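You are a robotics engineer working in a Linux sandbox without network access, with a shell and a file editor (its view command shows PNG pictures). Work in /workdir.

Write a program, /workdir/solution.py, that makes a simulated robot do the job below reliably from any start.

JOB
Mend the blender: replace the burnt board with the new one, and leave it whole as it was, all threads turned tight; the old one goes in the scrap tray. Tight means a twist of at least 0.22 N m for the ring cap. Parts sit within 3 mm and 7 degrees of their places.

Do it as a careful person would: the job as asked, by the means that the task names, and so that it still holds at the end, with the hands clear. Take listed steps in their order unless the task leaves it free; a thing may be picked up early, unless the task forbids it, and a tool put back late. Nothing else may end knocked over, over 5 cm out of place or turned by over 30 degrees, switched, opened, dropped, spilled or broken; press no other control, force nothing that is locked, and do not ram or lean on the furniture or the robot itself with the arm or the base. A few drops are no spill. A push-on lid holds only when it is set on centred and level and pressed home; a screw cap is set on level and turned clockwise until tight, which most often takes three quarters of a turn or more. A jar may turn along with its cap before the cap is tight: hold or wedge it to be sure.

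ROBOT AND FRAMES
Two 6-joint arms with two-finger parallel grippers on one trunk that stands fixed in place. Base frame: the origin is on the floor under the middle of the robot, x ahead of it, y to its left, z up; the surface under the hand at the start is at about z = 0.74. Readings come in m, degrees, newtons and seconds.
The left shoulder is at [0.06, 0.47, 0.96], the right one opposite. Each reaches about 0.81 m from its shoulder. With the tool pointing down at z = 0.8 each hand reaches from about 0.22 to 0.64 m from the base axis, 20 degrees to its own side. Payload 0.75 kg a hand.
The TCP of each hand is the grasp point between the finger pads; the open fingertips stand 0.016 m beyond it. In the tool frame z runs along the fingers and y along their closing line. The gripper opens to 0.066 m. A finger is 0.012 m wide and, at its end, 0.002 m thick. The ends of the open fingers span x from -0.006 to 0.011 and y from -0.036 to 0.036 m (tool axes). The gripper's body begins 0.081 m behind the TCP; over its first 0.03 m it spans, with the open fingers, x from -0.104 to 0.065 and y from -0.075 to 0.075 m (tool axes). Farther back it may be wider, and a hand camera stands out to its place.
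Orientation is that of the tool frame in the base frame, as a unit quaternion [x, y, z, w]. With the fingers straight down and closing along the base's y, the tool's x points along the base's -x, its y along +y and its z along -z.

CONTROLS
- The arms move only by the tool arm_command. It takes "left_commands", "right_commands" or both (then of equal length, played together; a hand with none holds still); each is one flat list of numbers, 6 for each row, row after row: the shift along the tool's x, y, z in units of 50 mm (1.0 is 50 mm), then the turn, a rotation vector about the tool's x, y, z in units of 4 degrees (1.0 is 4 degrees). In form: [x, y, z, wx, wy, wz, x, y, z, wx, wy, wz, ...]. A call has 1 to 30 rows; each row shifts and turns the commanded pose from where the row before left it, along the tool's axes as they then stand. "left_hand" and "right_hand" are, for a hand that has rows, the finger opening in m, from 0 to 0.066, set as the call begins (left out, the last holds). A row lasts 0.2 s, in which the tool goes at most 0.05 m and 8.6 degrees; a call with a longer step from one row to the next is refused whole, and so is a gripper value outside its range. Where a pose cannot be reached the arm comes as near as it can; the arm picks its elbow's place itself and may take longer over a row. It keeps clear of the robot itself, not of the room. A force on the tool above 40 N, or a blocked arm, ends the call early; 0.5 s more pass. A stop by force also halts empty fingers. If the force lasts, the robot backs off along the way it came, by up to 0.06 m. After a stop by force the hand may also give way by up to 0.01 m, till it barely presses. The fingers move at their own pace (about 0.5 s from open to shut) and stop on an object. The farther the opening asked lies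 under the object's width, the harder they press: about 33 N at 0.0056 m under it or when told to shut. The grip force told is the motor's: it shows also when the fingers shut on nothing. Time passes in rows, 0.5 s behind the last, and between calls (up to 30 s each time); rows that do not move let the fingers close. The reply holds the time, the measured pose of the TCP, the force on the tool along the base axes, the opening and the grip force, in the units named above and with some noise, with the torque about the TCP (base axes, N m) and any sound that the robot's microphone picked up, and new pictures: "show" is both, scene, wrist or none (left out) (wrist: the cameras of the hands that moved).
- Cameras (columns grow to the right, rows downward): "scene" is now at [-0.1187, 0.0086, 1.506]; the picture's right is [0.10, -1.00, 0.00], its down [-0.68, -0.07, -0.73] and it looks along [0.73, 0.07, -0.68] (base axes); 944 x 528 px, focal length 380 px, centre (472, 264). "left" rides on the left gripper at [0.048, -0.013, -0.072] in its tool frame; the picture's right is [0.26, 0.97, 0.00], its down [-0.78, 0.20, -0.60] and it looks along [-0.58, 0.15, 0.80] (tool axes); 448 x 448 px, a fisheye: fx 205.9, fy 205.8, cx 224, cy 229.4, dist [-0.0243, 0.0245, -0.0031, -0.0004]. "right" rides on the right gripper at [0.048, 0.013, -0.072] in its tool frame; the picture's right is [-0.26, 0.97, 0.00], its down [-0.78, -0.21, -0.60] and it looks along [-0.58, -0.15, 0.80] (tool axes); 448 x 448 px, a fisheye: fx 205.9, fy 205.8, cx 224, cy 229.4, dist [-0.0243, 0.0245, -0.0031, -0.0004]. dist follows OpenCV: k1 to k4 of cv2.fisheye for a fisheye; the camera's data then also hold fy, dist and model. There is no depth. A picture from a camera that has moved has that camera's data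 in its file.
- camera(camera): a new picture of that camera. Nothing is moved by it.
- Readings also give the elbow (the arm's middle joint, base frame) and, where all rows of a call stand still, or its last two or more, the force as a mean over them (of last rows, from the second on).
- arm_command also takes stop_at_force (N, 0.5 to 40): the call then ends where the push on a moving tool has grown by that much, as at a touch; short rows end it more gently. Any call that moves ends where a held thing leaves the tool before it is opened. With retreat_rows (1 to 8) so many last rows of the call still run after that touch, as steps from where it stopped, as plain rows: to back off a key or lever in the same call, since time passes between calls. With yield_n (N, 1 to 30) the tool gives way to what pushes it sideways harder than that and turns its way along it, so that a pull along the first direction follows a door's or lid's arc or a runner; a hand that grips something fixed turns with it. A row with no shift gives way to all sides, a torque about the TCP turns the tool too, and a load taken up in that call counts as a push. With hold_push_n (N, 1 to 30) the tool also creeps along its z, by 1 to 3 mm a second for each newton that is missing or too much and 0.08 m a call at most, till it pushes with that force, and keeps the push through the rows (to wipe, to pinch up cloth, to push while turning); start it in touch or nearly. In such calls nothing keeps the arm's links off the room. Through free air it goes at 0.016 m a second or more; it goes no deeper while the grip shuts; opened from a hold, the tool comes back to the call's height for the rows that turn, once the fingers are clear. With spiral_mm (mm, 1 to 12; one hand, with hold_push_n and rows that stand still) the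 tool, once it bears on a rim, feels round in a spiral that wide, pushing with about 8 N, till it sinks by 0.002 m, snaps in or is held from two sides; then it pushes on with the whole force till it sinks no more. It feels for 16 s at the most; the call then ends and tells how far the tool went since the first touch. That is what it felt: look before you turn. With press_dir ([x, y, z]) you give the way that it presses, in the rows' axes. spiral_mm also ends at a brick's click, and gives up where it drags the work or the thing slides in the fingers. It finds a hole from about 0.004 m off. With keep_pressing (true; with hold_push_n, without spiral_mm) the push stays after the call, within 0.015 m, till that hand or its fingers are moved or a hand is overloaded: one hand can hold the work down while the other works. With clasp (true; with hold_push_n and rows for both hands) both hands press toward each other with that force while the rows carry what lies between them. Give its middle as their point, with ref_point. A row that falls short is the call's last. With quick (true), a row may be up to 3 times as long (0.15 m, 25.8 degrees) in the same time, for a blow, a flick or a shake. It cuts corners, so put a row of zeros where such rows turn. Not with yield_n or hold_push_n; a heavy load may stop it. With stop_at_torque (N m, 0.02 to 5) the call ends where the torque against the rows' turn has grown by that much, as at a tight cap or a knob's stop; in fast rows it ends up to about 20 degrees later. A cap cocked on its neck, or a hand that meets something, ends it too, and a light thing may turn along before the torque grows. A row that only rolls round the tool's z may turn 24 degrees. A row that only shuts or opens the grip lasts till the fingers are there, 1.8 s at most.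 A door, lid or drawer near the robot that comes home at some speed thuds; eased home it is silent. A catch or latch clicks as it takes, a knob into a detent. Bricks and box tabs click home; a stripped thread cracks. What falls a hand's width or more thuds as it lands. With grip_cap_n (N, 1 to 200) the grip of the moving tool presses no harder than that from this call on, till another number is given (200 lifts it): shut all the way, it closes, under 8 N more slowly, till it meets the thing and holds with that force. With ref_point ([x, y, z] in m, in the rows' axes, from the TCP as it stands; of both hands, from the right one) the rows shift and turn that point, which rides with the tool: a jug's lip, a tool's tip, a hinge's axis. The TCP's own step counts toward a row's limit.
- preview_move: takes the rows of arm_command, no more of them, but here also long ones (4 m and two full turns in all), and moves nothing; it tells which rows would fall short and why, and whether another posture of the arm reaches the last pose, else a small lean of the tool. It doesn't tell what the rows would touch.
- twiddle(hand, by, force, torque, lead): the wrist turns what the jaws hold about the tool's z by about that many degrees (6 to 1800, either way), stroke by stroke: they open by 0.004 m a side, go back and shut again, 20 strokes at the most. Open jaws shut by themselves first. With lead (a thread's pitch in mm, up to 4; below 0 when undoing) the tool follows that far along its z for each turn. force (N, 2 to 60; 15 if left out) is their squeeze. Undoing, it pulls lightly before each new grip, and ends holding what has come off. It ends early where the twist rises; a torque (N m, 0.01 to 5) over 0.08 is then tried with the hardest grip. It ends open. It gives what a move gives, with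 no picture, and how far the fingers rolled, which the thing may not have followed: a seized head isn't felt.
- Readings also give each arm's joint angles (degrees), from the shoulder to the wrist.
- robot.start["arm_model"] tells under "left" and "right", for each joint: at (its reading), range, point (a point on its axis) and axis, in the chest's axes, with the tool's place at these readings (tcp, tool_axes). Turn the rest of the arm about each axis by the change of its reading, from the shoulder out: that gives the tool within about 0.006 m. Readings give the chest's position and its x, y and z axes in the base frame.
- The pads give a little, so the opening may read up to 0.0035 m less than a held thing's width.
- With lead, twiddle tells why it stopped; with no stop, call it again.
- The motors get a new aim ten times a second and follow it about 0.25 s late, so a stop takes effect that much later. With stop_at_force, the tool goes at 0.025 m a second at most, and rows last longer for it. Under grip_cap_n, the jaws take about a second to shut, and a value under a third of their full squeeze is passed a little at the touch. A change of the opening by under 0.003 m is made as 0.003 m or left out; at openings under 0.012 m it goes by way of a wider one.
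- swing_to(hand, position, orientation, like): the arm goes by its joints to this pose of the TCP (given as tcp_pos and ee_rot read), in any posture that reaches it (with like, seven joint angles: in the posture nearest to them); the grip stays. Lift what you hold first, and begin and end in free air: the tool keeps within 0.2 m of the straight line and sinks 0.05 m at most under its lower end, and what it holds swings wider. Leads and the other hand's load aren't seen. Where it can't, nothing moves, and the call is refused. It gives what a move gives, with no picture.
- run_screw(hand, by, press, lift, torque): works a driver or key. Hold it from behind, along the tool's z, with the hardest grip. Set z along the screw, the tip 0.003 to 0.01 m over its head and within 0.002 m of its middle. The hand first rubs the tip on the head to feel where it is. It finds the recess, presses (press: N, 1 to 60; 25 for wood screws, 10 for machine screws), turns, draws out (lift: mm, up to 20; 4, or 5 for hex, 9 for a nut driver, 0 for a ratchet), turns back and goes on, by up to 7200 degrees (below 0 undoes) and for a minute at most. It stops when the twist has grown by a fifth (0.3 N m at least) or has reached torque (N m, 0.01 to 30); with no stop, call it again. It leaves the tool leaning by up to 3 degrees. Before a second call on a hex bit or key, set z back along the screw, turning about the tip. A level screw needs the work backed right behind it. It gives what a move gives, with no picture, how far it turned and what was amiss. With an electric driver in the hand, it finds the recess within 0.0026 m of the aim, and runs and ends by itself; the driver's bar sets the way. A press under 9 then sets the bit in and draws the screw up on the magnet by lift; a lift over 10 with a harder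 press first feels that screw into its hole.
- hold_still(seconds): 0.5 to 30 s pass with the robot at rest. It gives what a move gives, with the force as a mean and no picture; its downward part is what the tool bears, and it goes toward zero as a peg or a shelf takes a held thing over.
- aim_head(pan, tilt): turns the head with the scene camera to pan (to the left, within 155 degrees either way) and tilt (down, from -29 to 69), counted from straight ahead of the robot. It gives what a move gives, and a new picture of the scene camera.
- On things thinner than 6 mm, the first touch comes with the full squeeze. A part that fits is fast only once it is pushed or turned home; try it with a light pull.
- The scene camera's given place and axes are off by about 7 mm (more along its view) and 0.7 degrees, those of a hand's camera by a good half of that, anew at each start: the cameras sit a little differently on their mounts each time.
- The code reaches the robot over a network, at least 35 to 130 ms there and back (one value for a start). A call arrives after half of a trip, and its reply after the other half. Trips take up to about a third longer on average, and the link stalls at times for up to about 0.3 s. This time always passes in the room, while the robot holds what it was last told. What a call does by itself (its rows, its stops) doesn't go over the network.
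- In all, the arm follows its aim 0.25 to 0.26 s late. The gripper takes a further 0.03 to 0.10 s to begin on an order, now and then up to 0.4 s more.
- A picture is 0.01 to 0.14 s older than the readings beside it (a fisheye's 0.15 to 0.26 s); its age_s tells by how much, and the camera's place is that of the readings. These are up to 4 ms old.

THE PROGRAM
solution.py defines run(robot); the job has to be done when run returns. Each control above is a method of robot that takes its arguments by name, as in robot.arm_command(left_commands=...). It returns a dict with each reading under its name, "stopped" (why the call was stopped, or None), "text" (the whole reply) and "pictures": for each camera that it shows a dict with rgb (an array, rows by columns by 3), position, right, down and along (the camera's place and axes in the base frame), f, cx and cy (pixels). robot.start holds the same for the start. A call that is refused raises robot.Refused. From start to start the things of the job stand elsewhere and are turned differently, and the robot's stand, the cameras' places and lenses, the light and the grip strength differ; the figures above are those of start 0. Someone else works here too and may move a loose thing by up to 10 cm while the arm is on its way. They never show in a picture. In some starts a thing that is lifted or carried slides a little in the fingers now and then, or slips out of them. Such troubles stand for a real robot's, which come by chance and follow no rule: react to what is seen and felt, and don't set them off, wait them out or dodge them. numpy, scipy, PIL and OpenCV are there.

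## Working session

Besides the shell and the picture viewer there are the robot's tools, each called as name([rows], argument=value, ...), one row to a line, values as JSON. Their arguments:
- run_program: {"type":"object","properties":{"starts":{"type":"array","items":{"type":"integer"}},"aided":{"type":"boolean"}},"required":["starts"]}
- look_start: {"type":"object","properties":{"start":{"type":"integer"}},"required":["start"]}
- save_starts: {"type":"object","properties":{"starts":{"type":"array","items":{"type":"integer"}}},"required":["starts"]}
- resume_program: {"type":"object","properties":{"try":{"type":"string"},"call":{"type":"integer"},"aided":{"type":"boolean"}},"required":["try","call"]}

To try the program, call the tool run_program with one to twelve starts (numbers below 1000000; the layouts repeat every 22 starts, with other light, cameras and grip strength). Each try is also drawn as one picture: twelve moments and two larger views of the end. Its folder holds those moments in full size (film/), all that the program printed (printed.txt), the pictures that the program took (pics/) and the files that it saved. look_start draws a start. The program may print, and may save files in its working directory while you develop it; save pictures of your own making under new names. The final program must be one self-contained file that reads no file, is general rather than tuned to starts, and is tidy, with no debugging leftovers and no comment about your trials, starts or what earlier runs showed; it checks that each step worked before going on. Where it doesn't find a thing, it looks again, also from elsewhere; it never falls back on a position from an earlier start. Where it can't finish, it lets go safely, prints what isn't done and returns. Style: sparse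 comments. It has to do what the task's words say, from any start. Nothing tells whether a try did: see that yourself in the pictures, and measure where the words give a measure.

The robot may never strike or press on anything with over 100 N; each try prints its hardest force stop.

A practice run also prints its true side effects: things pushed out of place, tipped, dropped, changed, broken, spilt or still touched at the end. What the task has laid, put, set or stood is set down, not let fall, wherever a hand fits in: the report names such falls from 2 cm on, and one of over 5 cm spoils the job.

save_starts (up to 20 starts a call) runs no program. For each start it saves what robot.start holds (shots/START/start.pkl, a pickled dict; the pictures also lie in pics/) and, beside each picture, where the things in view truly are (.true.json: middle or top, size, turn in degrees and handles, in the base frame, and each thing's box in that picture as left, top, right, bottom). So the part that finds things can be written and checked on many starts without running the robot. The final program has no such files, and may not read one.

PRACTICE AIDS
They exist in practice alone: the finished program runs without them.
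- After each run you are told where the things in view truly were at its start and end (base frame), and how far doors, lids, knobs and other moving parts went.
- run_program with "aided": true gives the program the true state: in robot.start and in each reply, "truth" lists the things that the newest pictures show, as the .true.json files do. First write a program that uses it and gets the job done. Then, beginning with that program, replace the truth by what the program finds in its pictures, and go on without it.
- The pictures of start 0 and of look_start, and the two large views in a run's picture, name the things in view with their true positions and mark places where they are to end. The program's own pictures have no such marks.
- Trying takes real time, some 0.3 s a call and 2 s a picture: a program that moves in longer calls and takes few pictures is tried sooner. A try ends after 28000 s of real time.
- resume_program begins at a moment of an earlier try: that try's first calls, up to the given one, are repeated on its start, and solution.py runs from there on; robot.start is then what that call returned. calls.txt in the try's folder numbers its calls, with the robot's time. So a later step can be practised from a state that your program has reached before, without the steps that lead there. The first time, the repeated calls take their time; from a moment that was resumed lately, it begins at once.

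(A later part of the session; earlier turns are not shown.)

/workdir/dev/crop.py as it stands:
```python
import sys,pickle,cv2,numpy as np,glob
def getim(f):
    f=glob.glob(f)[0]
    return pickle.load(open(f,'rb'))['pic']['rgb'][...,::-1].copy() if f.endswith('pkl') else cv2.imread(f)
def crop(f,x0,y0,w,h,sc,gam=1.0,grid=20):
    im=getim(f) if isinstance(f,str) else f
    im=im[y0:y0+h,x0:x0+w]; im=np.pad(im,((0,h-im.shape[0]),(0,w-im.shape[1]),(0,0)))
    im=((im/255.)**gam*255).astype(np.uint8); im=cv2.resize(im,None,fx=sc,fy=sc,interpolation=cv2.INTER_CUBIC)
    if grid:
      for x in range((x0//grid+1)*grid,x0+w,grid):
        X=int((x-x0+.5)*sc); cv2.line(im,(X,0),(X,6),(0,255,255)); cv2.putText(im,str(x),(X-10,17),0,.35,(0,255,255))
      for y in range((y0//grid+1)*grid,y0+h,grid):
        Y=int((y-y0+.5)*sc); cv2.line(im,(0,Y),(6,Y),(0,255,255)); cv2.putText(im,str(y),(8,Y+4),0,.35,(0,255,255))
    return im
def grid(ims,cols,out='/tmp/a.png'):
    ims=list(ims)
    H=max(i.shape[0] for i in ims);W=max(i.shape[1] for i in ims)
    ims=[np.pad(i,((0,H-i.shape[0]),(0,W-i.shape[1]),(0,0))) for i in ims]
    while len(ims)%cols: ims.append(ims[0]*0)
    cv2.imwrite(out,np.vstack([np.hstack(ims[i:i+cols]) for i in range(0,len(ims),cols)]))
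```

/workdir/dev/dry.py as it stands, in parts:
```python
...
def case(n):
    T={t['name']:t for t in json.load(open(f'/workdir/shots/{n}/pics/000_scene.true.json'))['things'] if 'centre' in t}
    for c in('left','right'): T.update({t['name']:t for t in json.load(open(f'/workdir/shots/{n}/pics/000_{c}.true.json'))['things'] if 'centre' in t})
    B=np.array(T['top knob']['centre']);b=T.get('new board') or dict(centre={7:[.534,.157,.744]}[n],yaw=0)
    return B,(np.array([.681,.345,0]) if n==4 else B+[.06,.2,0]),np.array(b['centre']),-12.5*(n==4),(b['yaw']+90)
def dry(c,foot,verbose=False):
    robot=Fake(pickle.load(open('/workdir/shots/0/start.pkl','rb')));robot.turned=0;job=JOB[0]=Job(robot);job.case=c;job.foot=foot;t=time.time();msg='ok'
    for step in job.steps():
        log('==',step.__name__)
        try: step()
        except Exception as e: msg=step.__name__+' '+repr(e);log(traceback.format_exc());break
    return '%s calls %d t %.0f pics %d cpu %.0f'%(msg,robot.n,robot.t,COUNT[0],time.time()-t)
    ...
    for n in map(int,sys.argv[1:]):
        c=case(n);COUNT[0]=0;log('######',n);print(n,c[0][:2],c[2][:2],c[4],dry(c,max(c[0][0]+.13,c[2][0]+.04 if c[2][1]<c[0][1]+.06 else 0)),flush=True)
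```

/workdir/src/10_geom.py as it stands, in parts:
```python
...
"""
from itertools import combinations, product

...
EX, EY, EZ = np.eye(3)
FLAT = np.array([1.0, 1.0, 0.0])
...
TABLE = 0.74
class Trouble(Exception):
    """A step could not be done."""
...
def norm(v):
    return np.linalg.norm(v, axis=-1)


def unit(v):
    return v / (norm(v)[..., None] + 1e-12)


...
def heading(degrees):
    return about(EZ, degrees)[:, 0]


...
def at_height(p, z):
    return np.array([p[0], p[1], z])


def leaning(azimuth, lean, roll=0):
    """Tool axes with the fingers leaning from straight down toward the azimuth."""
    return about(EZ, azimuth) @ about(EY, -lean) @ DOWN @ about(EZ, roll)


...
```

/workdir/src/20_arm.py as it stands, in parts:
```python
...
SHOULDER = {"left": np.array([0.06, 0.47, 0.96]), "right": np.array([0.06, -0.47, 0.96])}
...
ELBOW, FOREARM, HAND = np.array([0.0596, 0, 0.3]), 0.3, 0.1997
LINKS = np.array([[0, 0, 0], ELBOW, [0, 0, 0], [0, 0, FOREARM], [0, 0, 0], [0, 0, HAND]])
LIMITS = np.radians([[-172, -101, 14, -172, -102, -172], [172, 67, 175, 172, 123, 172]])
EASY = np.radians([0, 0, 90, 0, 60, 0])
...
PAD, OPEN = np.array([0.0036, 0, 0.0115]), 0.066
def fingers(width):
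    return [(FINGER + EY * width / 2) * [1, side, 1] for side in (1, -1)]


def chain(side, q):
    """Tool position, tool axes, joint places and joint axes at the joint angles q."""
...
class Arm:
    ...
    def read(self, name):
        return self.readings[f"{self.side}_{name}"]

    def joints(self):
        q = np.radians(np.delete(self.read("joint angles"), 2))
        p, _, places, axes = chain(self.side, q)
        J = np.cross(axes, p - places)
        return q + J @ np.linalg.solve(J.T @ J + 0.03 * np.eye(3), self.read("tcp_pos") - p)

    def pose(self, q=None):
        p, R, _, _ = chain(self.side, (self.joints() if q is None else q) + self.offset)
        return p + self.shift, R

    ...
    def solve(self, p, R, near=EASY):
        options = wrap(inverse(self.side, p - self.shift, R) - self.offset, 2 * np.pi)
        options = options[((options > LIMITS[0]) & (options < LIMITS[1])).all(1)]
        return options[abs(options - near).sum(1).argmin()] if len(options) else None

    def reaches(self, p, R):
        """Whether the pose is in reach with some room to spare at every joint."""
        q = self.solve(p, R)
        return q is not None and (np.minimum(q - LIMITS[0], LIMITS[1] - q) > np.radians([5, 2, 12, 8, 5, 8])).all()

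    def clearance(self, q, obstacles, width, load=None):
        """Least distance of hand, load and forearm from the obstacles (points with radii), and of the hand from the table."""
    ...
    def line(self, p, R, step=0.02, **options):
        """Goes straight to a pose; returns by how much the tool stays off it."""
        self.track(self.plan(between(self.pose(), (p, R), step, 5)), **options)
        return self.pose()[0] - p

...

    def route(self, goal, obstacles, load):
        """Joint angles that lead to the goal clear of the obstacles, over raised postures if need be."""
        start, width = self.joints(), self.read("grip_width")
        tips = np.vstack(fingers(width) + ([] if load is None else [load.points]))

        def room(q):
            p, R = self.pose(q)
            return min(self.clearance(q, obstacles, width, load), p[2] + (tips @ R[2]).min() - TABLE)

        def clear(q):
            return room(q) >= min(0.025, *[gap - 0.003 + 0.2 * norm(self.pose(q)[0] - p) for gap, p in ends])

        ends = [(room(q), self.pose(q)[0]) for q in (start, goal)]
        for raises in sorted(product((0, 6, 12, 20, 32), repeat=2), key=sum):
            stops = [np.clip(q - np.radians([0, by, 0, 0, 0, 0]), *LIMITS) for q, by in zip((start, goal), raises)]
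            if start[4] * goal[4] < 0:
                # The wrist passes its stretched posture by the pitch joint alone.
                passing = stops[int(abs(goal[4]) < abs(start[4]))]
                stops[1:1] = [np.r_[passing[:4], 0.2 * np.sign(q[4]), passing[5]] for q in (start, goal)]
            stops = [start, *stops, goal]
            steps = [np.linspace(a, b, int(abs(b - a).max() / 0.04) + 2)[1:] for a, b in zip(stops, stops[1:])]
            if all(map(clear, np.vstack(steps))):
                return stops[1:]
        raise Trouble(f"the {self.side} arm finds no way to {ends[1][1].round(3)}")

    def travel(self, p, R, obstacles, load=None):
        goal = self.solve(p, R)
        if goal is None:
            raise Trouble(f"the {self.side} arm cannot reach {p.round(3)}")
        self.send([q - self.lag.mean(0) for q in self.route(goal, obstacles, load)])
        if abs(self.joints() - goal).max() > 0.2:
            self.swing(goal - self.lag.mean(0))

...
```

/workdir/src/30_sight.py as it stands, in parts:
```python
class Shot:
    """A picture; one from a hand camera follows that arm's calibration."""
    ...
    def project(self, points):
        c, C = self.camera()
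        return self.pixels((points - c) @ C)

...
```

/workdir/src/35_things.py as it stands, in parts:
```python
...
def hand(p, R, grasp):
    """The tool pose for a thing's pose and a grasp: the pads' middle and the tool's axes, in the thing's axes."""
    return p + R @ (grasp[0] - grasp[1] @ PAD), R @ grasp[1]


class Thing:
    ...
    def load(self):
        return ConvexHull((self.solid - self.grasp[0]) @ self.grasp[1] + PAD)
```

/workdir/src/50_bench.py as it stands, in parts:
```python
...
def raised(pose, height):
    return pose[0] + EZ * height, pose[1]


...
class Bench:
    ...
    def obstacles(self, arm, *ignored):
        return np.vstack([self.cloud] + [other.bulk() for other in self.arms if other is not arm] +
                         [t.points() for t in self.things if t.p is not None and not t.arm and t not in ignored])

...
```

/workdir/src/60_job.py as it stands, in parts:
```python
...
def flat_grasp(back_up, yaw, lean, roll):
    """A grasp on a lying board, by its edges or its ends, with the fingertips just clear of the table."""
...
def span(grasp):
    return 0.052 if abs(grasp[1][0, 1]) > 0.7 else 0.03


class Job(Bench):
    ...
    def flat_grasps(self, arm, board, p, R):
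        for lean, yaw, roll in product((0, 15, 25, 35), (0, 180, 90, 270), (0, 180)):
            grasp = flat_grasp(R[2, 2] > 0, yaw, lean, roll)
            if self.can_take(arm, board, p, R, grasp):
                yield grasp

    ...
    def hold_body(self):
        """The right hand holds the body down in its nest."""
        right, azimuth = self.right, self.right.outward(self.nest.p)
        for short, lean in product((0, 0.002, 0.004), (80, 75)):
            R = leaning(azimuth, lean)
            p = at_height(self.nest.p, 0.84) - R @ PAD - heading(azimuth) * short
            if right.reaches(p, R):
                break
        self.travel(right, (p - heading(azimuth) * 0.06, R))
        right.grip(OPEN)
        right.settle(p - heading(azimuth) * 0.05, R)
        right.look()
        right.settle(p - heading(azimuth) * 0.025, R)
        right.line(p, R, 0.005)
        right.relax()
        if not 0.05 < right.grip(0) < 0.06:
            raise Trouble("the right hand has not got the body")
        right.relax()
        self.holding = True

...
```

```bash
cd /workdir; grep -v "grip ->" /tmp/dry.txt | awk '/== stand_board/{p=1} /######/{p=0;print} p' | cut -c1-170 | grep -v "^  File\|^    [~^]\|^    [a-z]*\.\|try: r=g" | head -120
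```

```text
###### 6
== stand_board
find board block
  travel -> r (330.5 -542.5 1080.0) err (-0.0 0.0 0.0) q [-15. -15. 102.   0.  93.  -0.]
  inspect board block (480.0 320.0 757.0)[yaw 0.0 z [ 0.  0. 90.]] 
    travel -> l (474.4 340.8 823.8) err (-0.0 -0.0 -0.0) q [ 12.  23. 107.  18.  42.  64.]
    travel -> l (477.2 315.9 827.0) err (0.0 0.0 0.0) q [  20.   29.   95.    0.   56. -104.]
  inspect -> True board block (480.0 320.0 757.0)[yaw 0.0 z [ 0.  0. 90.]] 
find -> None board block (480.0 320.0 757.0)[yaw 0.0 z [ 0.  0. 90.]] 
find new board
  travel -> r (330.5 -542.5 1080.0) err (-0.0 0.0 0.0) q [-15. -15. 102.   0.  93.  -0.]
  inspect new board (481.0 225.0 748.0)[yaw 94.0 z [-4.  0. 86.]] 
    travel -> l (479.3 246.5 814.8) err (-0.0 0.0 -0.0) q [23. 30. 97. 17. 45. 67.]
Traceback (most recent call last):
core.Trouble: the left arm finds no way to [0.446 0.241 0.807]

###### 0
== stand_board
find board block
  travel -> r (330.5 -542.5 1080.0) err (-0.0 0.0 0.0) q [-15. -15. 102.   0.  93.  -0.]
  inspect board block (480.0 270.0 757.0)[yaw 0.0 z [ 0.  0. 90.]] 
    travel -> l (476.5 291.3 823.8) err (0.0 0.0 -0.0) q [ 18.  26. 103.  17.  44.  66.]
    travel -> l (476.8 266.2 827.0) err (-0.0 0.0 0.0) q [  26.   32.   90.    0.   58. -104.]
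  inspect -> True board block (480.0 270.0 757.0)[yaw 0.0 z [ 0.  0. 90.]] 
find -> None board block (480.0 270.0 757.0)[yaw 0.0 z [ 0.  0. 90.]] 
find new board
  travel -> r (330.5 -542.5 1080.0) err (-0.0 0.0 0.0) q [-15. -15. 102.   0.  93.  -0.]
  inspect new board (519.0 -25.0 748.0)[yaw 126.0 z [-4.  0. 86.]] 
    travel -> l (471.8 20.2 979.0) err (-0.0 0.0 -0.0) q [  48.   48.   31.   -0.   86. -130.]
    travel -> l (396.4 -16.5 954.2) err (0.0 -0.0 -0.0) q [  64.   40.   55.  -28.   72. -163.]
  inspect -> True new board (519.0 -25.0 748.0)[yaw 126.0 z [-4.  0. 86.]] 
find -> None new board (519.0 -25.0 748.0)[yaw 126.0 z [-4.  0. 86.]] 
Traceback (most recent call last):
core.Trouble: neither hand can get at the new board

###### 4
== stand_board
find board block
  travel -> r (330.5 -542.5 1080.0) err (-0.0 0.0 0.0) q [-15. -15. 102.   0.  93.  -0.]
  inspect board block (681.0 345.0 757.0)[yaw -12.5 z [ 0.  0. 90.]] 
    travel -> l (672.4 364.8 823.8) err (-0.0 -0.0 0.0) q [ 6. 60. 38. 12. 73. 77.]
    travel -> l (664.8 343.9 825.3) err (0.0 -0.0 0.0) q [ 12.  53.  51.  -0.  61. -60.]
  inspect -> True board block (681.0 345.0 757.0)[yaw -12.5 z [ 0.  0. 90.]] 
find -> None board block (681.0 345.0 757.0)[yaw -12.5 z [ 0.  0. 90.]] 
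find new board
  travel -> r (330.5 -542.5 1080.0) err (-0.0 0.0 0.0) q [-15. -15. 102.   0.  93.  -0.]
  inspect new board (637.0 351.0 754.0)[yaw -24.0 z [11.  0. 79.]] 
    travel -> l (628.5 370.8 820.8) err (0.0 0.0 0.0) q [ 6. 48. 63. 13. 61. 74.]
    travel -> l (634.8 346.5 824.0) err (0.0 0.0 0.0) q [  12.   60.   36.    0.   83. -105.]
  inspect -> True new board (637.0 351.0 754.0)[yaw -24.0 z [11.  0. 79.]] 
find -> None new board (637.0 351.0 754.0)[yaw -24.0 z [11.  0. 79.]] 
take new board (637.0 351.0 754.0)[yaw -24.0 z [11.  0. 79.]] 
  travel -> l (617.7 359.6 794.2) err (0.0 0.0 0.0) q [  8.  38.  97.  60.  12. 108.]
  line -> l (617.7 359.6 794.2) err (0.0 0.0 0.0) F [0.0, 0.3, 0.9] Tz 0.00
  glance new board (637.0 351.0 754.0)[yaw -24.0 z [11.  0. 79.]] 
  glance -> None new board (637.0 351.0 754.0)[yaw -24.0 z [11.  0. 79.]] 
  close_on new board (637.0 351.0 754.0)[yaw -24.0 z [11.  0. 79.]] 
    line -> l (617.7 359.6 786.2) err (-0.0 -0.0 -0.0) F [0.0, 0.3, 0.9] Tz 0.00
    line -> l (617.7 359.6 767.2) err (-0.0 0.0 -0.0) F [0.0, 0.3, 0.9] Tz 0.00
    line -> l (617.7 359.6 762.2) err (0.0 -0.0 0.0) F [0.0, 0.3, 0.9] Tz 0.00
    line -> l (617.7 359.6 759.2) err (0.0 0.0 0.0) F [0.0, 0.3, 0.9] Tz 0.00
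  close_on -> None new board (637.0 351.0 754.0)[yaw -24.0 z [11.  0. 79.]] 
take -> None new board (637.0 351.0 754.0)[yaw -24.0 z [11.  0. 79.]] 
line -> l (617.7 359.6 799.2) err (0.0 0.0 -0.0) F [0.0, 0.3, 0.9] Tz 0.00
travel -> l (671.3 347.1 831.7) err (-0.0 0.0 -0.0) q [ 11.  41.  95.  -5. -18.   4.]
line -> l (671.3 347.1 831.7) err (-0.0 0.0 -0.0) F [0.0, 0.3, 0.9] Tz 0.00
check_hold new board grasp (-11.0 0.0 0.8)
check_hold -> None new board (680.2 345.2 812.0)[yaw 167.5 z [-90.  -0.   0.]]  grasp (-11.0 0.0 0.8)
glance board block (681.0 345.0 757.0)[yaw -12.5 z [ 0.  0. 90.]] 
glance -> None board block (681.0 345.0 757.0)[yaw -12.5 z [ 0.  0. 90.]] 
line -> l (671.3 347.1 811.7) err (0.0 0.0 0.0) F [0.0, 0.3, 0.9] Tz 0.00
check_hold new board grasp (-11.0 0.0 0.8)
check_hold -> None new board (680.2 345.2 792.0)[yaw 167.5 z [-90.   0.  -0.]]  grasp (-11.0 0.0 0.8)
glance board block (681.0 345.0 757.0)[yaw -12.5 z [ 0.  0. 90.]] 
glance -> None board block (681.0 345.0 757.0)[yaw -12.5 z [ 0.  0. 90.]] 
seat new board grasp (-11.0 0.0 0.8)
  line -> l (671.3 347.1 806.7) err (0.0 0.0 -0.0) F [0.0, 0.3, 0.9] Tz 0.00
  line -> l (671.3 347.1 797.2) err (-0.0 -0.0 -0.0) F [0.0, 0.3, 0.9] Tz 0.00
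  line -> l (671.3 347.1 789.7) err (0.0 0.0 -0.0) F [0.0, 0.3, 0.9] Tz 0.00
seat -> None new board (680.2 345.2 792.0)[yaw 167.5 z [-90.   0.  -0.]]  grasp (-11.0 0.0 0.8)
line -> l (641.9 353.1 791.7) err (-0.1 -0.3 0.0) F [0.0, 0.3, 0.9] Tz 0.00
let_go new board grasp (-11.0 0.0 0.8)
  line -> l (641.9 352.7 826.7) err (0.0 0.0 0.0) F [0.0, 0.3, 0.9] Tz 0.00
let_go -> None new board (650.7 350.7 772.0)[yaw 167.5 z [-90.   0.   0.]] 
== hold_body
Traceback (most recent call last):
core.Trouble: the right arm finds no way to [0.477 0.11  0.846]
```

```bash
cd /workdir; python - <<'E'
s=open('src/20_arm.py').read()
a=s.index("    def route(");b=s.index("    def travel(")
s=s[:a]+'''    def ascent(self, q):
        """Postures that take the hand straight up, and toward the shoulder where the reach ends."""
        while q is not None:
            yield q
            p, R = self.pose(q)
            wrist = p - self.shift - HAND * R[:, 2] - SHOULDER[self.side]
            radius = np.sqrt(max(max(norm(wrist) - 0.005, 0.58)**2 - (wrist[2] + 0.03)**2, 0))
            step = EZ * 0.03 - unit(wrist * FLAT) * max(norm(wrist[:2]) - radius, 0)
            last, q = q, self.solve(p + step, R, q) if p[2] < 1.12 else None
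            if q is not None and abs(q - last).max() > 1:
                q = last - np.radians([0, 4, 0, 0, 0, 0])

    def route(self, goal, obstacles, load):
        """Joint angles that lead to the goal clear of the obstacles, as low as may be."""
        start, width = self.joints(), self.read("grip_width")
        tips = np.vstack(fingers(width) + ([] if load is None else [load.points]))

        def room(q):
            p, R = self.pose(q)
            return min(self.clearance(q, obstacles, width, load), p[2] + (tips @ R[2]).min() - TABLE)

        def clear(q):
            return room(q) >= min(0.025, *[gap - 0.003 + 0.15 * norm(self.pose(q)[0] - p) for gap, p in ends])

        def crossing(a, b):
            """The wrist passes its stretched posture by the pitch joint alone."""
            near = min(a, b, key=lambda q: abs(q[4]))
            return [a] + [np.r_[near[:4], 0.2 * np.sign(q[4]), near[5]] for q in (a, b) if a[4] * b[4] < 0] + [b]

        ends = [(room(q), self.pose(q)[0]) for q in (start, goal)]
        up, down = [list(takewhile(lambda q: room(q) > min(gap - 0.004, 0.015), self.ascent(q)))
                    for q, (gap, _) in zip((start, goal), ends)]
        for i, j in sorted(product(range(len(up)), range(len(down))), key=lambda pair: sum(pair) + 0.1 * max(pair)):
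            stops = crossing(up[i], down[j])
            steps = np.vstack([np.linspace(a, b, int(abs(b - a).max() / 0.04) + 2) for a, b in zip(stops, stops[1:])])
            if all(clear(q) for k in range(8) for q in steps[k::8]):
                return up[1:i] + stops + down[:j][::-1]
        raise Trouble(f"the {self.side} arm finds no way to {ends[1][1].round(3)}")

'''+s[b:]
open('src/20_arm.py','w').write(s)
E
sed -i 's/from itertools import combinations, product/from itertools import combinations, product, takewhile/' src/10_geom.py
sed -i 's/product((0, 15, 25, 35), (0, 180, 90, 270), (0, 180))/product((0, 15, 25, 35, 43), (0, 180, 90, 270), (0, 180))/' src/60_job.py
sed -i 's/c\[2\]\[0\]+.04 if/c[2][0]+.06 if/' dev/dry.py
timeout 570 python dev/dry.py $(seq 0 19)
```

```text
0 [0.42 0.07] [ 0.519 -0.025] 126.0 stand_board Trouble('neither hand can get at the new board') calls 34 t 168 pics 28 cpu 1
1 [0.47 0.12] [ 0.456 -0.015] -66.0 stand_board Trouble('neither hand can get at the new board') calls 34 t 174 pics 28 cpu 1
2 [0.47 0.17] [0.625 0.343] 112.0 ok calls 392 t 1163 pics 88 cpu 7
3 [0.52 0.17] [0.637 0.375] 98.0 hold_body Trouble('the right arm cannot reach [0.509 0.154 0.846]') calls 77 t 309 pics 42 cpu 2
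4 [0.52 0.17] [0.637 0.351] -24.0 hold_body Trouble('the right arm cannot reach [0.509 0.154 0.846]') calls 55 t 236 pics 34 cpu 2
5 [0.47 0.12] [0.654 0.311] 175.0 ok calls 392 t 1143 pics 88 cpu 6
6 [0.42 0.12] [0.481 0.225] 94.0 ok calls 392 t 1169 pics 88 cpu 7
7 [0.42 0.12] [0.534 0.157] -90.0 ok calls 369 t 1077 pics 80 cpu 6
8 [0.52 0.17] [0.441 0.385] 152.0 stand_board Trouble('the left arm finds no way to [0.571 0.37  0.833]') calls 43 t 194 pics 29 cpu 2
9 [0.47 0.07] [0.51  0.174] -31.0 stand_board Trouble('the left arm finds no way to [0.521 0.27  0.833]') calls 43 t 195 pics 29 cpu 2
10 [0.47 0.17] [0.354 0.262] -5.0 ok calls 369 t 1078 pics 80 cpu 6
11 [0.47 0.17] [0.39  0.204] 238.0 ok calls 392 t 1179 pics 88 cpu 7
12 [0.42 0.22] [0.395 0.411] 203.0 ok calls 369 t 1073 pics 80 cpu 6
13 [0.42 0.12] [0.515 0.181] 14.0 ok calls 392 t 1147 pics 88 cpu 7
14 [0.47 0.12] [0.604 0.15 ] 60.0 stand_board Trouble('the left arm finds no way to [0.601 0.163 0.817]') calls 33 t 170 pics 27 cpu 2
15 [0.42 0.12] [0.301 0.239] 80.0 ok calls 369 t 1083 pics 80 cpu 7
16 [0.42 0.17] [0.612 0.379] -36.0 ok calls 369 t 1086 pics 80 cpu 6
17 [0.37 0.12] [ 0.364 -0.015] 259.0 stand_board Trouble('the left arm finds no way to [ 0.367 -0.019  0.818]') calls 32 t 161 pics 26 cpu 1
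18 [0.47 0.12] [0.576 0.235] -11.0 ok calls 369 t 1074 pics 80 cpu 6
19 [0.47 0.07] [0.471 0.189] 217.0 fit_shell Trouble('the left arm finds no way to [0.505 0.565 0.882]') calls 222 t 690 pics 64 cpu 5
```

```bash
cd /workdir; python - <<'E'
import pickle
d=pickle.load(open('shots/0/start.pkl','rb'))
m=d['arm_model']['right'];print(m.keys() if hasattr(m,'keys') else '')
for j in m['joints']: print(j)
E
grep -n "finds no way" -B14 /tmp/dry.txt | grep "travel ->\|finds no\|####" | cut -c1-150 | head -50
```

```text
dict_keys(['at', 'range', 'point', 'axis', 'slides', 'tcp', 'tool_axes'])
3191:    raise Trouble(f"the {self.side} arm finds no way to {ends[1][1].round(3)}")
3192:core.Trouble: the left arm finds no way to [0.571 0.37  0.833]
3299:    raise Trouble(f"the {self.side} arm finds no way to {ends[1][1].round(3)}")
3300:core.Trouble: the left arm finds no way to [0.521 0.27  0.833]
5953:    raise Trouble(f"the {self.side} arm finds no way to {ends[1][1].round(3)}")
5954:core.Trouble: the left arm finds no way to [0.601 0.163 0.817]
7277:    raise Trouble(f"the {self.side} arm finds no way to {ends[1][1].round(3)}")
7278:core.Trouble: the left arm finds no way to [ 0.367 -0.019  0.818]
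8327:    raise Trouble(f"the {self.side} arm finds no way to {ends[1][1].round(3)}")
8328:core.Trouble: the left arm finds no way to [0.505 0.565 0.882]Traceback (most recent call last):
  File "<stdin>", line 4, in <module>
KeyError: 'joints'
```

```bash
cd /workdir; python - <<'E'
import pickle
d=pickle.load(open('shots/0/start.pkl','rb'))
print(d['arm_model']['right']['range'],d['arm_model']['left']['range'])
E
cat > /tmp/dbg.py <<'E'
import sys; sys.path.insert(0,'/workdir/dev')
from dry import *
_r=Arm.route
def route(self,goal,obs,load):
    try: return _r(self,goal,obs,load)
    except Trouble:
        w=self.read('grip_width')
        for nm,q0 in(('start',self.joints()),('goal',goal)):
            for q in list(self.ascent(q0))[:6]: print(nm,np.degrees(q).round(),self.pose(q)[0],'%.3f'%self.clearance(q,obs,w,load))
        raise
Arm.route=route
for n in map(int,sys.argv[1:]):
    c=case(n);print(n,dry(c,max(c[0][0]+.13,c[2][0]+.06 if c[2][1]<c[0][1]+.06 else 0)))
E
python /tmp/dbg.py 8 9 14 17 19
```

```text
[[-175.0, 175.0], [-104.0, 70.0], [0.0, 0.0], [2.0, 178.0], [-175.0, 175.0], [-105.0, 126.0], [-175.0, 175.0]] [[-175.0, 175.0], [-104.0, 70.0], [0.0, 0.0], [2.0, 178.0], [-175.0, 175.0], [-105.0, 126.0], [-175.0, 175.0]]
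start [ 17.  48.  72.  -7.  94. -10.] [0.4591 0.3754 0.7973] 0.026
start [ 17.  45.  72.  -7.  97. -10.] [0.4591 0.3754 0.8273] 0.046
start [ 17.  43.  71.  -7. 101. -11.] [0.4591 0.3754 0.8573] 0.047
start [ 17.  40.  69.  -7. 105. -11.] [0.4591 0.3754 0.8873] 0.047
start [ 17.  38.  67.  -7. 109. -12.] [0.4591 0.3754 0.9173] 0.047
start [ 17.  37.  64.  -7. 114. -12.] [0.4591 0.3754 0.9473] 0.048
goal [ 16.  27. 116.  43. -18. -32.] [0.5714 0.37   0.833 ] 0.026
goal [ 16.  23. 116.  56. -15. -45.] [0.5714 0.37   0.863 ] 0.056
goal [ 16.  19. 115.  74. -13. -64.] [0.5714 0.37   0.893 ] 0.086
goal [ 16.  15. 113.  98. -12. -88.] [0.5714 0.37   0.923 ] 0.095
goal [  16.   12.  111.  120.  -14. -111.] [0.5714 0.37   0.953 ] 0.095
goal [  16.    9.  109.  135.  -17. -127.] [0.5714 0.37   0.983 ] 0.096
8 stand_board Trouble('the left arm finds no way to [0.571 0.37  0.833]') calls 43 t 194 pics 29 cpu 2
start [  34.   31.  108.  -16.    7. -162.] [0.4925 0.1845 0.7973] 0.012
start [  34.   27.  107.  -10.   11. -168.] [0.4925 0.1845 0.8273] 0.012
start [  34.   23.  106.   -7.   15. -171.] [0.4925 0.1845 0.8573] 0.013
goal [ 33.  27. 117.  70. -27. -46.] [0.5214 0.27   0.833 ] 0.026
goal [ 33.  22. 117.  80. -26. -56.] [0.5214 0.27   0.863 ] 0.056
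goal [ 33.  18. 116.  90. -25. -68.] [0.5214 0.27   0.893 ] 0.086
goal [ 33.  14. 114. 101. -26. -80.] [0.5214 0.27   0.923 ] 0.095
goal [ 33.  11. 112. 112. -27. -92.] [0.5214 0.27   0.953 ] 0.095
goal [  33.    8.  110.  121.  -30. -102.] [0.5214 0.27   0.983 ] 0.096
9 stand_board Trouble('the left arm finds no way to [0.521 0.27  0.833]') calls 43 t 195 pics 58 cpu 2
start [25. 60. 40. 12. 71. 77.] [0.6024 0.1715 0.8148] 0.031
start [25. 55. 44. 12. 72. 77.] [0.5949 0.175  0.8448] 0.028
start [25. 51. 45. 12. 74. 77.] [0.5889 0.1778 0.8748] 0.027
start [25. 48. 45. 12. 77. 78.] [0.583  0.1806 0.9048] 0.027
start [25. 45. 45. 12. 80. 79.] [0.5756 0.1841 0.9348] 0.033
start [25. 42. 45. 12. 83. 79.] [0.5666 0.1883 0.9648] 0.063
goal [ 26.  61.  38.  12.  72. -52.] [0.6007 0.1629 0.8169] 0.025
goal [ 26.  56.  42.  12.  73. -52.] [0.5931 0.1665 0.8469] 0.024
goal [ 26.  51.  45.  12.  74. -52.] [0.5849 0.1705 0.8769] 0.017
goal [ 26.  48.  45.  12.  77. -51.] [0.579  0.1734 0.9069] 0.014
goal [ 26.  45.  45.  12.  80. -50.] [0.5715 0.1771 0.9369] 0.024
goal [ 26.  42.  45.  11.  83. -50.] [0.5625 0.1815 0.9669] 0.035
14 stand_board Trouble('the left arm finds no way to [0.601 0.163 0.817]') calls 33 t 170 pics 85 cpu 2
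start [  23.   22.  108.    0.   51. -104.] [0.427 0.316 0.827] 0.050
start [  23.   18.  106.    0.   56. -104.] [0.427 0.316 0.857] 0.057
start [  23.   15.  104.    0.   61. -104.] [0.427 0.316 0.887] 0.057
start [  23.   13.  101.    0.   66. -104.] [0.427 0.316 0.917] 0.057
start [  23.   11.   98.    0.   71. -104.] [0.427 0.316 0.947] 0.065
start [  23.    9.   94.    0.   76. -104.] [0.427 0.316 0.977] 0.088
goal [58. 57. 45.  0. 79.  0.] [ 0.3667 -0.0192  0.818 ] 0.021
goal [58. 53. 45.  0. 82.  0.] [ 0.3645 -0.0158  0.848 ] 0.017
goal [58. 50. 45.  0. 85.  0.] [ 0.3616 -0.0112  0.878 ] 0.013
goal [58. 47. 45.  0. 88.  0.] [ 0.3579 -0.0052  0.908 ] 0.019
goal [58. 44. 45.  0. 91.  0.] [0.3532 0.0022 0.938 ] 0.030
goal [58. 41. 45.  0. 94.  0.] [0.3476 0.0112 0.968 ] 0.042
17 stand_board Trouble('the left arm finds no way to [ 0.367 -0.019  0.818]') calls 32 t 161 pics 111 cpu 1
start [  45.   50.   30.    0.  100. -135.] [0.4584 0.07   0.9575] 0.015
start [  45.   45.   35.    0.  101. -135.] [0.4465 0.0819 0.9875] 0.010
start [  45.   39.   39.    0.  102. -135.] [0.4331 0.0954 1.0175] 0.035
start [  45.   34.   43.    0.  104. -135.] [0.418  0.1105 1.0475] 0.065
start [  45.   29.   45.    0.  106. -135.] [0.4027 0.126  1.0775] 0.095
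start [  45.   25.   45.    0.  110. -135.] [0.3879 0.1408 1.1075] 0.125
goal [-17.  20.  99.  15.  53.  69.] [0.5048 0.5653 0.8818] 0.044
goal [-17.  18.  97.  14.  57.  71.] [0.5048 0.5653 0.9118] 0.073
goal [-17.  16.  94.  13.  62.  72.] [0.5048 0.5653 0.9418] 0.102
goal [-17.  14.  90.  13.  67.  74.] [0.5048 0.5653 0.9718] 0.130
goal [-17.  13.  86.  12.  73.  75.] [0.5048 0.5653 1.0018] 0.159
goal [-17.  12.  81.  12.  78.  76.] [0.5048 0.5653 1.0318] 0.188
19 fit_shell Trouble('the left arm finds no way to [0.505 0.565 0.882]') calls 222 t 690 pics 175 cpu 5
```

```bash
cd /workdir; python - <<'E'
s=open('src/20_arm.py').read()
a=s.index("    def ascent(");b=s.index("    def route(")
s=s[:a]+'''    def ascent(self, q):
        """Postures that take the hand straight up as far as it goes, and from there back over the shoulder."""
        while True:
            yield q
            p, R = self.pose(q)
            wrist = p - self.shift - HAND * R[:, 2] - SHOULDER[self.side]
            spare = np.sqrt(max(0.603**2 - (wrist[2] + 0.03)**2, 0)) - norm(wrist[:2])
            higher = self.solve(p + EZ * 0.03 + unit(wrist * FLAT) * min(spare, 0), R, q)
            if higher is None or abs(higher - q).max() > 0.6 or p[2] > 1.05:
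                break
            q = higher
        yield from np.linspace(q, np.r_[q[0], np.radians([-20, 95]), q[3:]], 9)[1:]

'''+s[b:]
s=s.replace("[172, 67, 175,","[172, 69, 175,").replace("np.radians([5, 2, 12, 8, 5, 8])","np.radians([5, 3, 12, 8, 5, 8])")
s=s.replace("min(gap - 0.004, 0.015)","min(gap - 0.004, 0.008)")
open('src/20_arm.py','w').write(s)
s=open('src/60_job.py').read()
s=s.replace('''        for short, lean in product((0, 0.002, 0.004), (80, 75)):
            R = leaning(azimuth, lean)
            p = at_height(self.nest.p, 0.84) - R @ PAD - heading(azimuth) * short
            if right.reaches(p, R):
                break
''','''        for short, height, lean in product(np.arange(0, 0.013, 0.002), (0.84, 0.85, 0.858), (80, 83)):
            R = leaning(azimuth, lean)
            p = at_height(self.nest.p, height) - R @ PAD - heading(azimuth) * short
            q = right.solve(p, R)
            if q is not None and q[1] < LIMITS[1, 1] - 0.005 and abs(q[4]) > 0.12:
                break
''')
open('src/60_job.py','w').write(s)
E
timeout 570 python dev/dry.py 0 1 3 4 8 9 14 17 19
```

```text
0 [0.42 0.07] [ 0.519 -0.025] 126.0 stand_board Trouble('neither hand can get at the new board') calls 34 t 168 pics 28 cpu 2
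1 [0.47 0.12] [ 0.456 -0.015] -66.0 stand_board Trouble('neither hand can get at the new board') calls 34 t 174 pics 28 cpu 2
3 [0.52 0.17] [0.637 0.375] 98.0 ok calls 392 t 1128 pics 88 cpu 7
4 [0.52 0.17] [0.637 0.351] -24.0 ok calls 370 t 1047 pics 80 cpu 6
8 [0.52 0.17] [0.441 0.385] 152.0 ok calls 369 t 1052 pics 80 cpu 6
9 [0.47 0.07] [0.51  0.174] -31.0 ok calls 369 t 1047 pics 80 cpu 7
14 [0.47 0.12] [0.604 0.15 ] 60.0 stand_board Trouble('neither hand can get at the new board') calls 34 t 176 pics 28 cpu 2
17 [0.37 0.12] [ 0.364 -0.015] 259.0 ok calls 392 t 1160 pics 88 cpu 8
19 [0.47 0.07] [0.471 0.189] 217.0 ok calls 369 t 1053 pics 80 cpu 7
```

```bash
cd /workdir; cat > /tmp/dbg.py <<'E'
import sys; sys.path.insert(0,'/workdir/dev')
from dry import *
for n in map(int,sys.argv[1:]):
    c=case(n);print(n,dry(c,max(c[0][0]+.13,c[2][0]+.06 if c[2][1]<c[0][1]+.06 else 0)))
    j=JOB[0];b=j.board
    for arm in j.arms:
        for lean, yaw, roll in product((0, 15, 25, 35,43), (0, 180, 90, 270), (0, 180)):
            g=flat_grasp(True,yaw,lean,roll);pose=hand(b.p,b.R,g);q=arm.solve(*pose)
            if q is not None:
                o=j.obstacles(arm,b);w=min(span(g)+.018,OPEN)
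                print(' ',arm.side,lean,yaw,roll,np.degrees(q).round(),arm.reaches(*pose),arm.reaches(*raised(pose,.04)),'all %.3f poster %.3f'%(arm.clearance(q,o,w),arm.clearance(q,j.cloud,w)))
E
python /tmp/dbg.py 0 1 14 | cut -c1-130; python - <<'E'
import json,glob
for f in sorted(glob.glob('/workdir/shots/*/pics/*.true.json')):
    for t in json.load(open(f))['things']:
        if t['name']=='leaflet': print(f[15:],t['centre'],t['size'],t['yaw'])
E
```

```text
0 stand_board Trouble('neither hand can get at the new board') calls 34 t 168 pics 28 cpu 2
  left 25 180 0 [ 46.  67.  39.   5.  45. -11.] False True all -0.041 poster 0.012
  left 25 180 180 [ 46.  65.  44.   6.  42. 169.] False False all -0.043 poster 0.014
  left 35 180 0 [ 46.  61.  57.  13.  24. -18.] True True all -0.040 poster 0.019
  left 35 180 180 [ 46.  60.  59.  14.  23. 161.] True True all -0.044 poster 0.006
  left 43 180 0 [ 45.  59.  66.  35.  11. -40.] True True all -0.046 poster 0.006
  left 43 180 180 [ 45.  58.  67.  40.  10. 134.] True True all -0.046 poster -0.014
  right 15 270 0 [46. 67. 37. -7. 63. 12.] False True all -0.015 poster 0.000
  right 15 270 180 [  46.   64.   42.   -7.   60. -167.] False False all -0.015 poster 0.019
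  right 25 270 0 [ 47.  58.  58. -12.  41.  17.] True True all -0.021 poster 0.017
  right 25 270 180 [  47.   56.   61.  -13.   40. -162.] True True all -0.021 poster 0.021
  right 35 270 0 [ 47.  53.  71. -24.  24.  30.] True True all -0.021 poster 0.020
  right 35 270 180 [  47.   53.   73.  -26.   23. -149.] True True all -0.021 poster 0.011
  right 43 270 0 [ 48.  52.  78. -54.  13.  59.] True True all -0.021 poster 0.012
  right 43 270 180 [  48.   51.   80.  -59.   13. -115.] True True all -0.021 poster -0.008
1 stand_board Trouble('neither hand can get at the new board') calls 34 t 174 pics 56 cpu 2
  left 15 0 0 [ 50.  63.  45.   4.  62. -18.] True True all -0.008 poster 0.052
  left 15 0 180 [ 49.  61.  49.   4.  60. 162.] True True all -0.024 poster 0.059
  left 25 0 0 [ 48.  55.  62.   9.  43. -23.] True True all -0.018 poster 0.048
  left 25 0 180 [ 48.  54.  65.   9.  42. 156.] True True all -0.024 poster 0.049
  left 35 0 0 [ 47.  50.  75.  21.  27. -35.] True True all -0.024 poster 0.033
  left 35 0 180 [ 47.  50.  77.  23.  26. 143.] True True all -0.024 poster 0.026
  left 43 0 0 [ 46.  49.  82.  47.  17. -61.] True True all -0.024 poster 0.020
  left 43 0 180 [ 46.  49.  84.  50.  16. 115.] True True all -0.024 poster 0.006
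  right 0 90 180 [  48.   68.   34.    4.   77. -157.] False True all -0.062 poster 0.048
  right 0 270 0 [  48.   68.   34.    4.   77. -157.] False True all -0.062 poster 0.048
  right 15 180 0 [ 44.  64.  43.  19.  67. -77.] True True all -0.047 poster 0.036
  right 15 180 180 [ 43.  63.  45.  20.  67. 102.] True True all -0.037 poster 0.021
  right 15 90 0 [50. 55. 60. -4. 49. 29.] True True all -0.061 poster 0.046
  right 15 90 180 [  50.   54.   63.   -4.   48. -151.] True True all -0.061 poster 0.058
  right 25 180 0 [ 41.  62.  50.  31.  63. -86.] True True all -0.038 poster 0.033
  right 25 180 180 [40. 62. 51. 32. 62. 93.] True True all -0.028 poster 0.021
  right 25 90 0 [ 52.  50.  73. -15.  34.  39.] True True all -0.065 poster 0.040
  right 25 90 180 [  52.   50.   75.  -15.   32. -140.] True True all -0.065 poster 0.035
  right 35 180 0 [ 38.  62.  54.  44.  62. -97.] True True all -0.045 poster 0.020
  right 35 180 180 [37. 62. 54. 44. 61. 82.] True True all -0.020 poster 0.006
  right 35 90 0 [ 53.  48.  82. -39.  22.  64.] True True all -0.066 poster 0.025
  right 35 90 180 [  54.   48.   84.  -41.   21. -114.] True True all -0.073 poster 0.011
  right 43 180 0 [  36.   64.   55.   54.   63. -105.] True True all -0.034 poster 0.006
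  right 43 180 180 [35. 64. 55. 54. 63. 74.] True True all -0.021 poster -0.014
  right 43 90 0 [ 55.  47.  88. -75.  19. 100.] True True all -0.077 poster 0.012
  right 43 90 180 [ 55.  47.  89. -78.  19. -76.] True True all -0.072 poster -0.008
14 stand_board Trouble('neither hand can get at the new board') calls 34 t 176 pics 84 cpu 2
  left 15 270 0 [29. 63. 45.  5. 58. -2.] True True all -0.002 poster 0.012
  left 25 270 0 [29. 55. 63.  7. 37. -4.] True True all -0.007 poster 0.024
  left 35 270 0 [29. 51. 75. 11. 19. -9.] True True all -0.008 poster 0.025
  left 35 270 180 [ 29.  51.  77.  12.  18. 170.] False False all -0.008 poster 0.011
  left 43 270 0 [ 29.  50.  82.  35.   6. -33.] True True all -0.009 poster 0.012
  left 43 270 180 [ 29.  50.  84.  45.   5. 137.] True True all -0.014 poster -0.008
```

```bash
cd /workdir; cat > /tmp/t_hand.py <<'E'
import sys; sys.path.insert(0,'/workdir/dev')
from core import *
from crop import grid
ims=[]
for f,h in(('runs/013_start6/p002_scene_.pkl','left'),('runs/013_start6/p002_scene_.pkl','right'),('runs/017_start6/p005_scene_.pkl','left'),('runs/017_start6/p011_scene_.pkl','left'),('runs/019_start6/p012_scene_open.pkl','left'),('runs/020_start6/p005_scene_.pkl','left')):
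    d=pickle.load(open(f,'rb'));s=Shot(d['pic']);q=np.radians(np.delete(d['read'][h+'_joint angles'],2));p,R=chain(h,q)[:2]
    c=s.project((p+R@[0,0,-.08])[None])[0];sc=2.6;M=np.array([[sc,0,300-sc*c[0]],[0,sc,300-sc*c[1]]])
    im=cv2.warpAffine(np.uint8((s.lens['rgb'][...,::-1]/255)**.55*255),M,(600,600),flags=cv2.INTER_CUBIC)
    for S in SOLIDS[:1]:
        for a,b in combinations(S,2):
            if (a!=b).sum()==1:
                u=s.project(np.array([a,b])@R.T+p)@M[:,:2].T+M[:,2];cv2.line(im,tuple(np.int32(u[0])),tuple(np.int32(u[1])),(0,255,255),1)
    ims.append(im)
grid(ims,3)
E
python /tmp/t_hand.py
```

```text
(no output)
```

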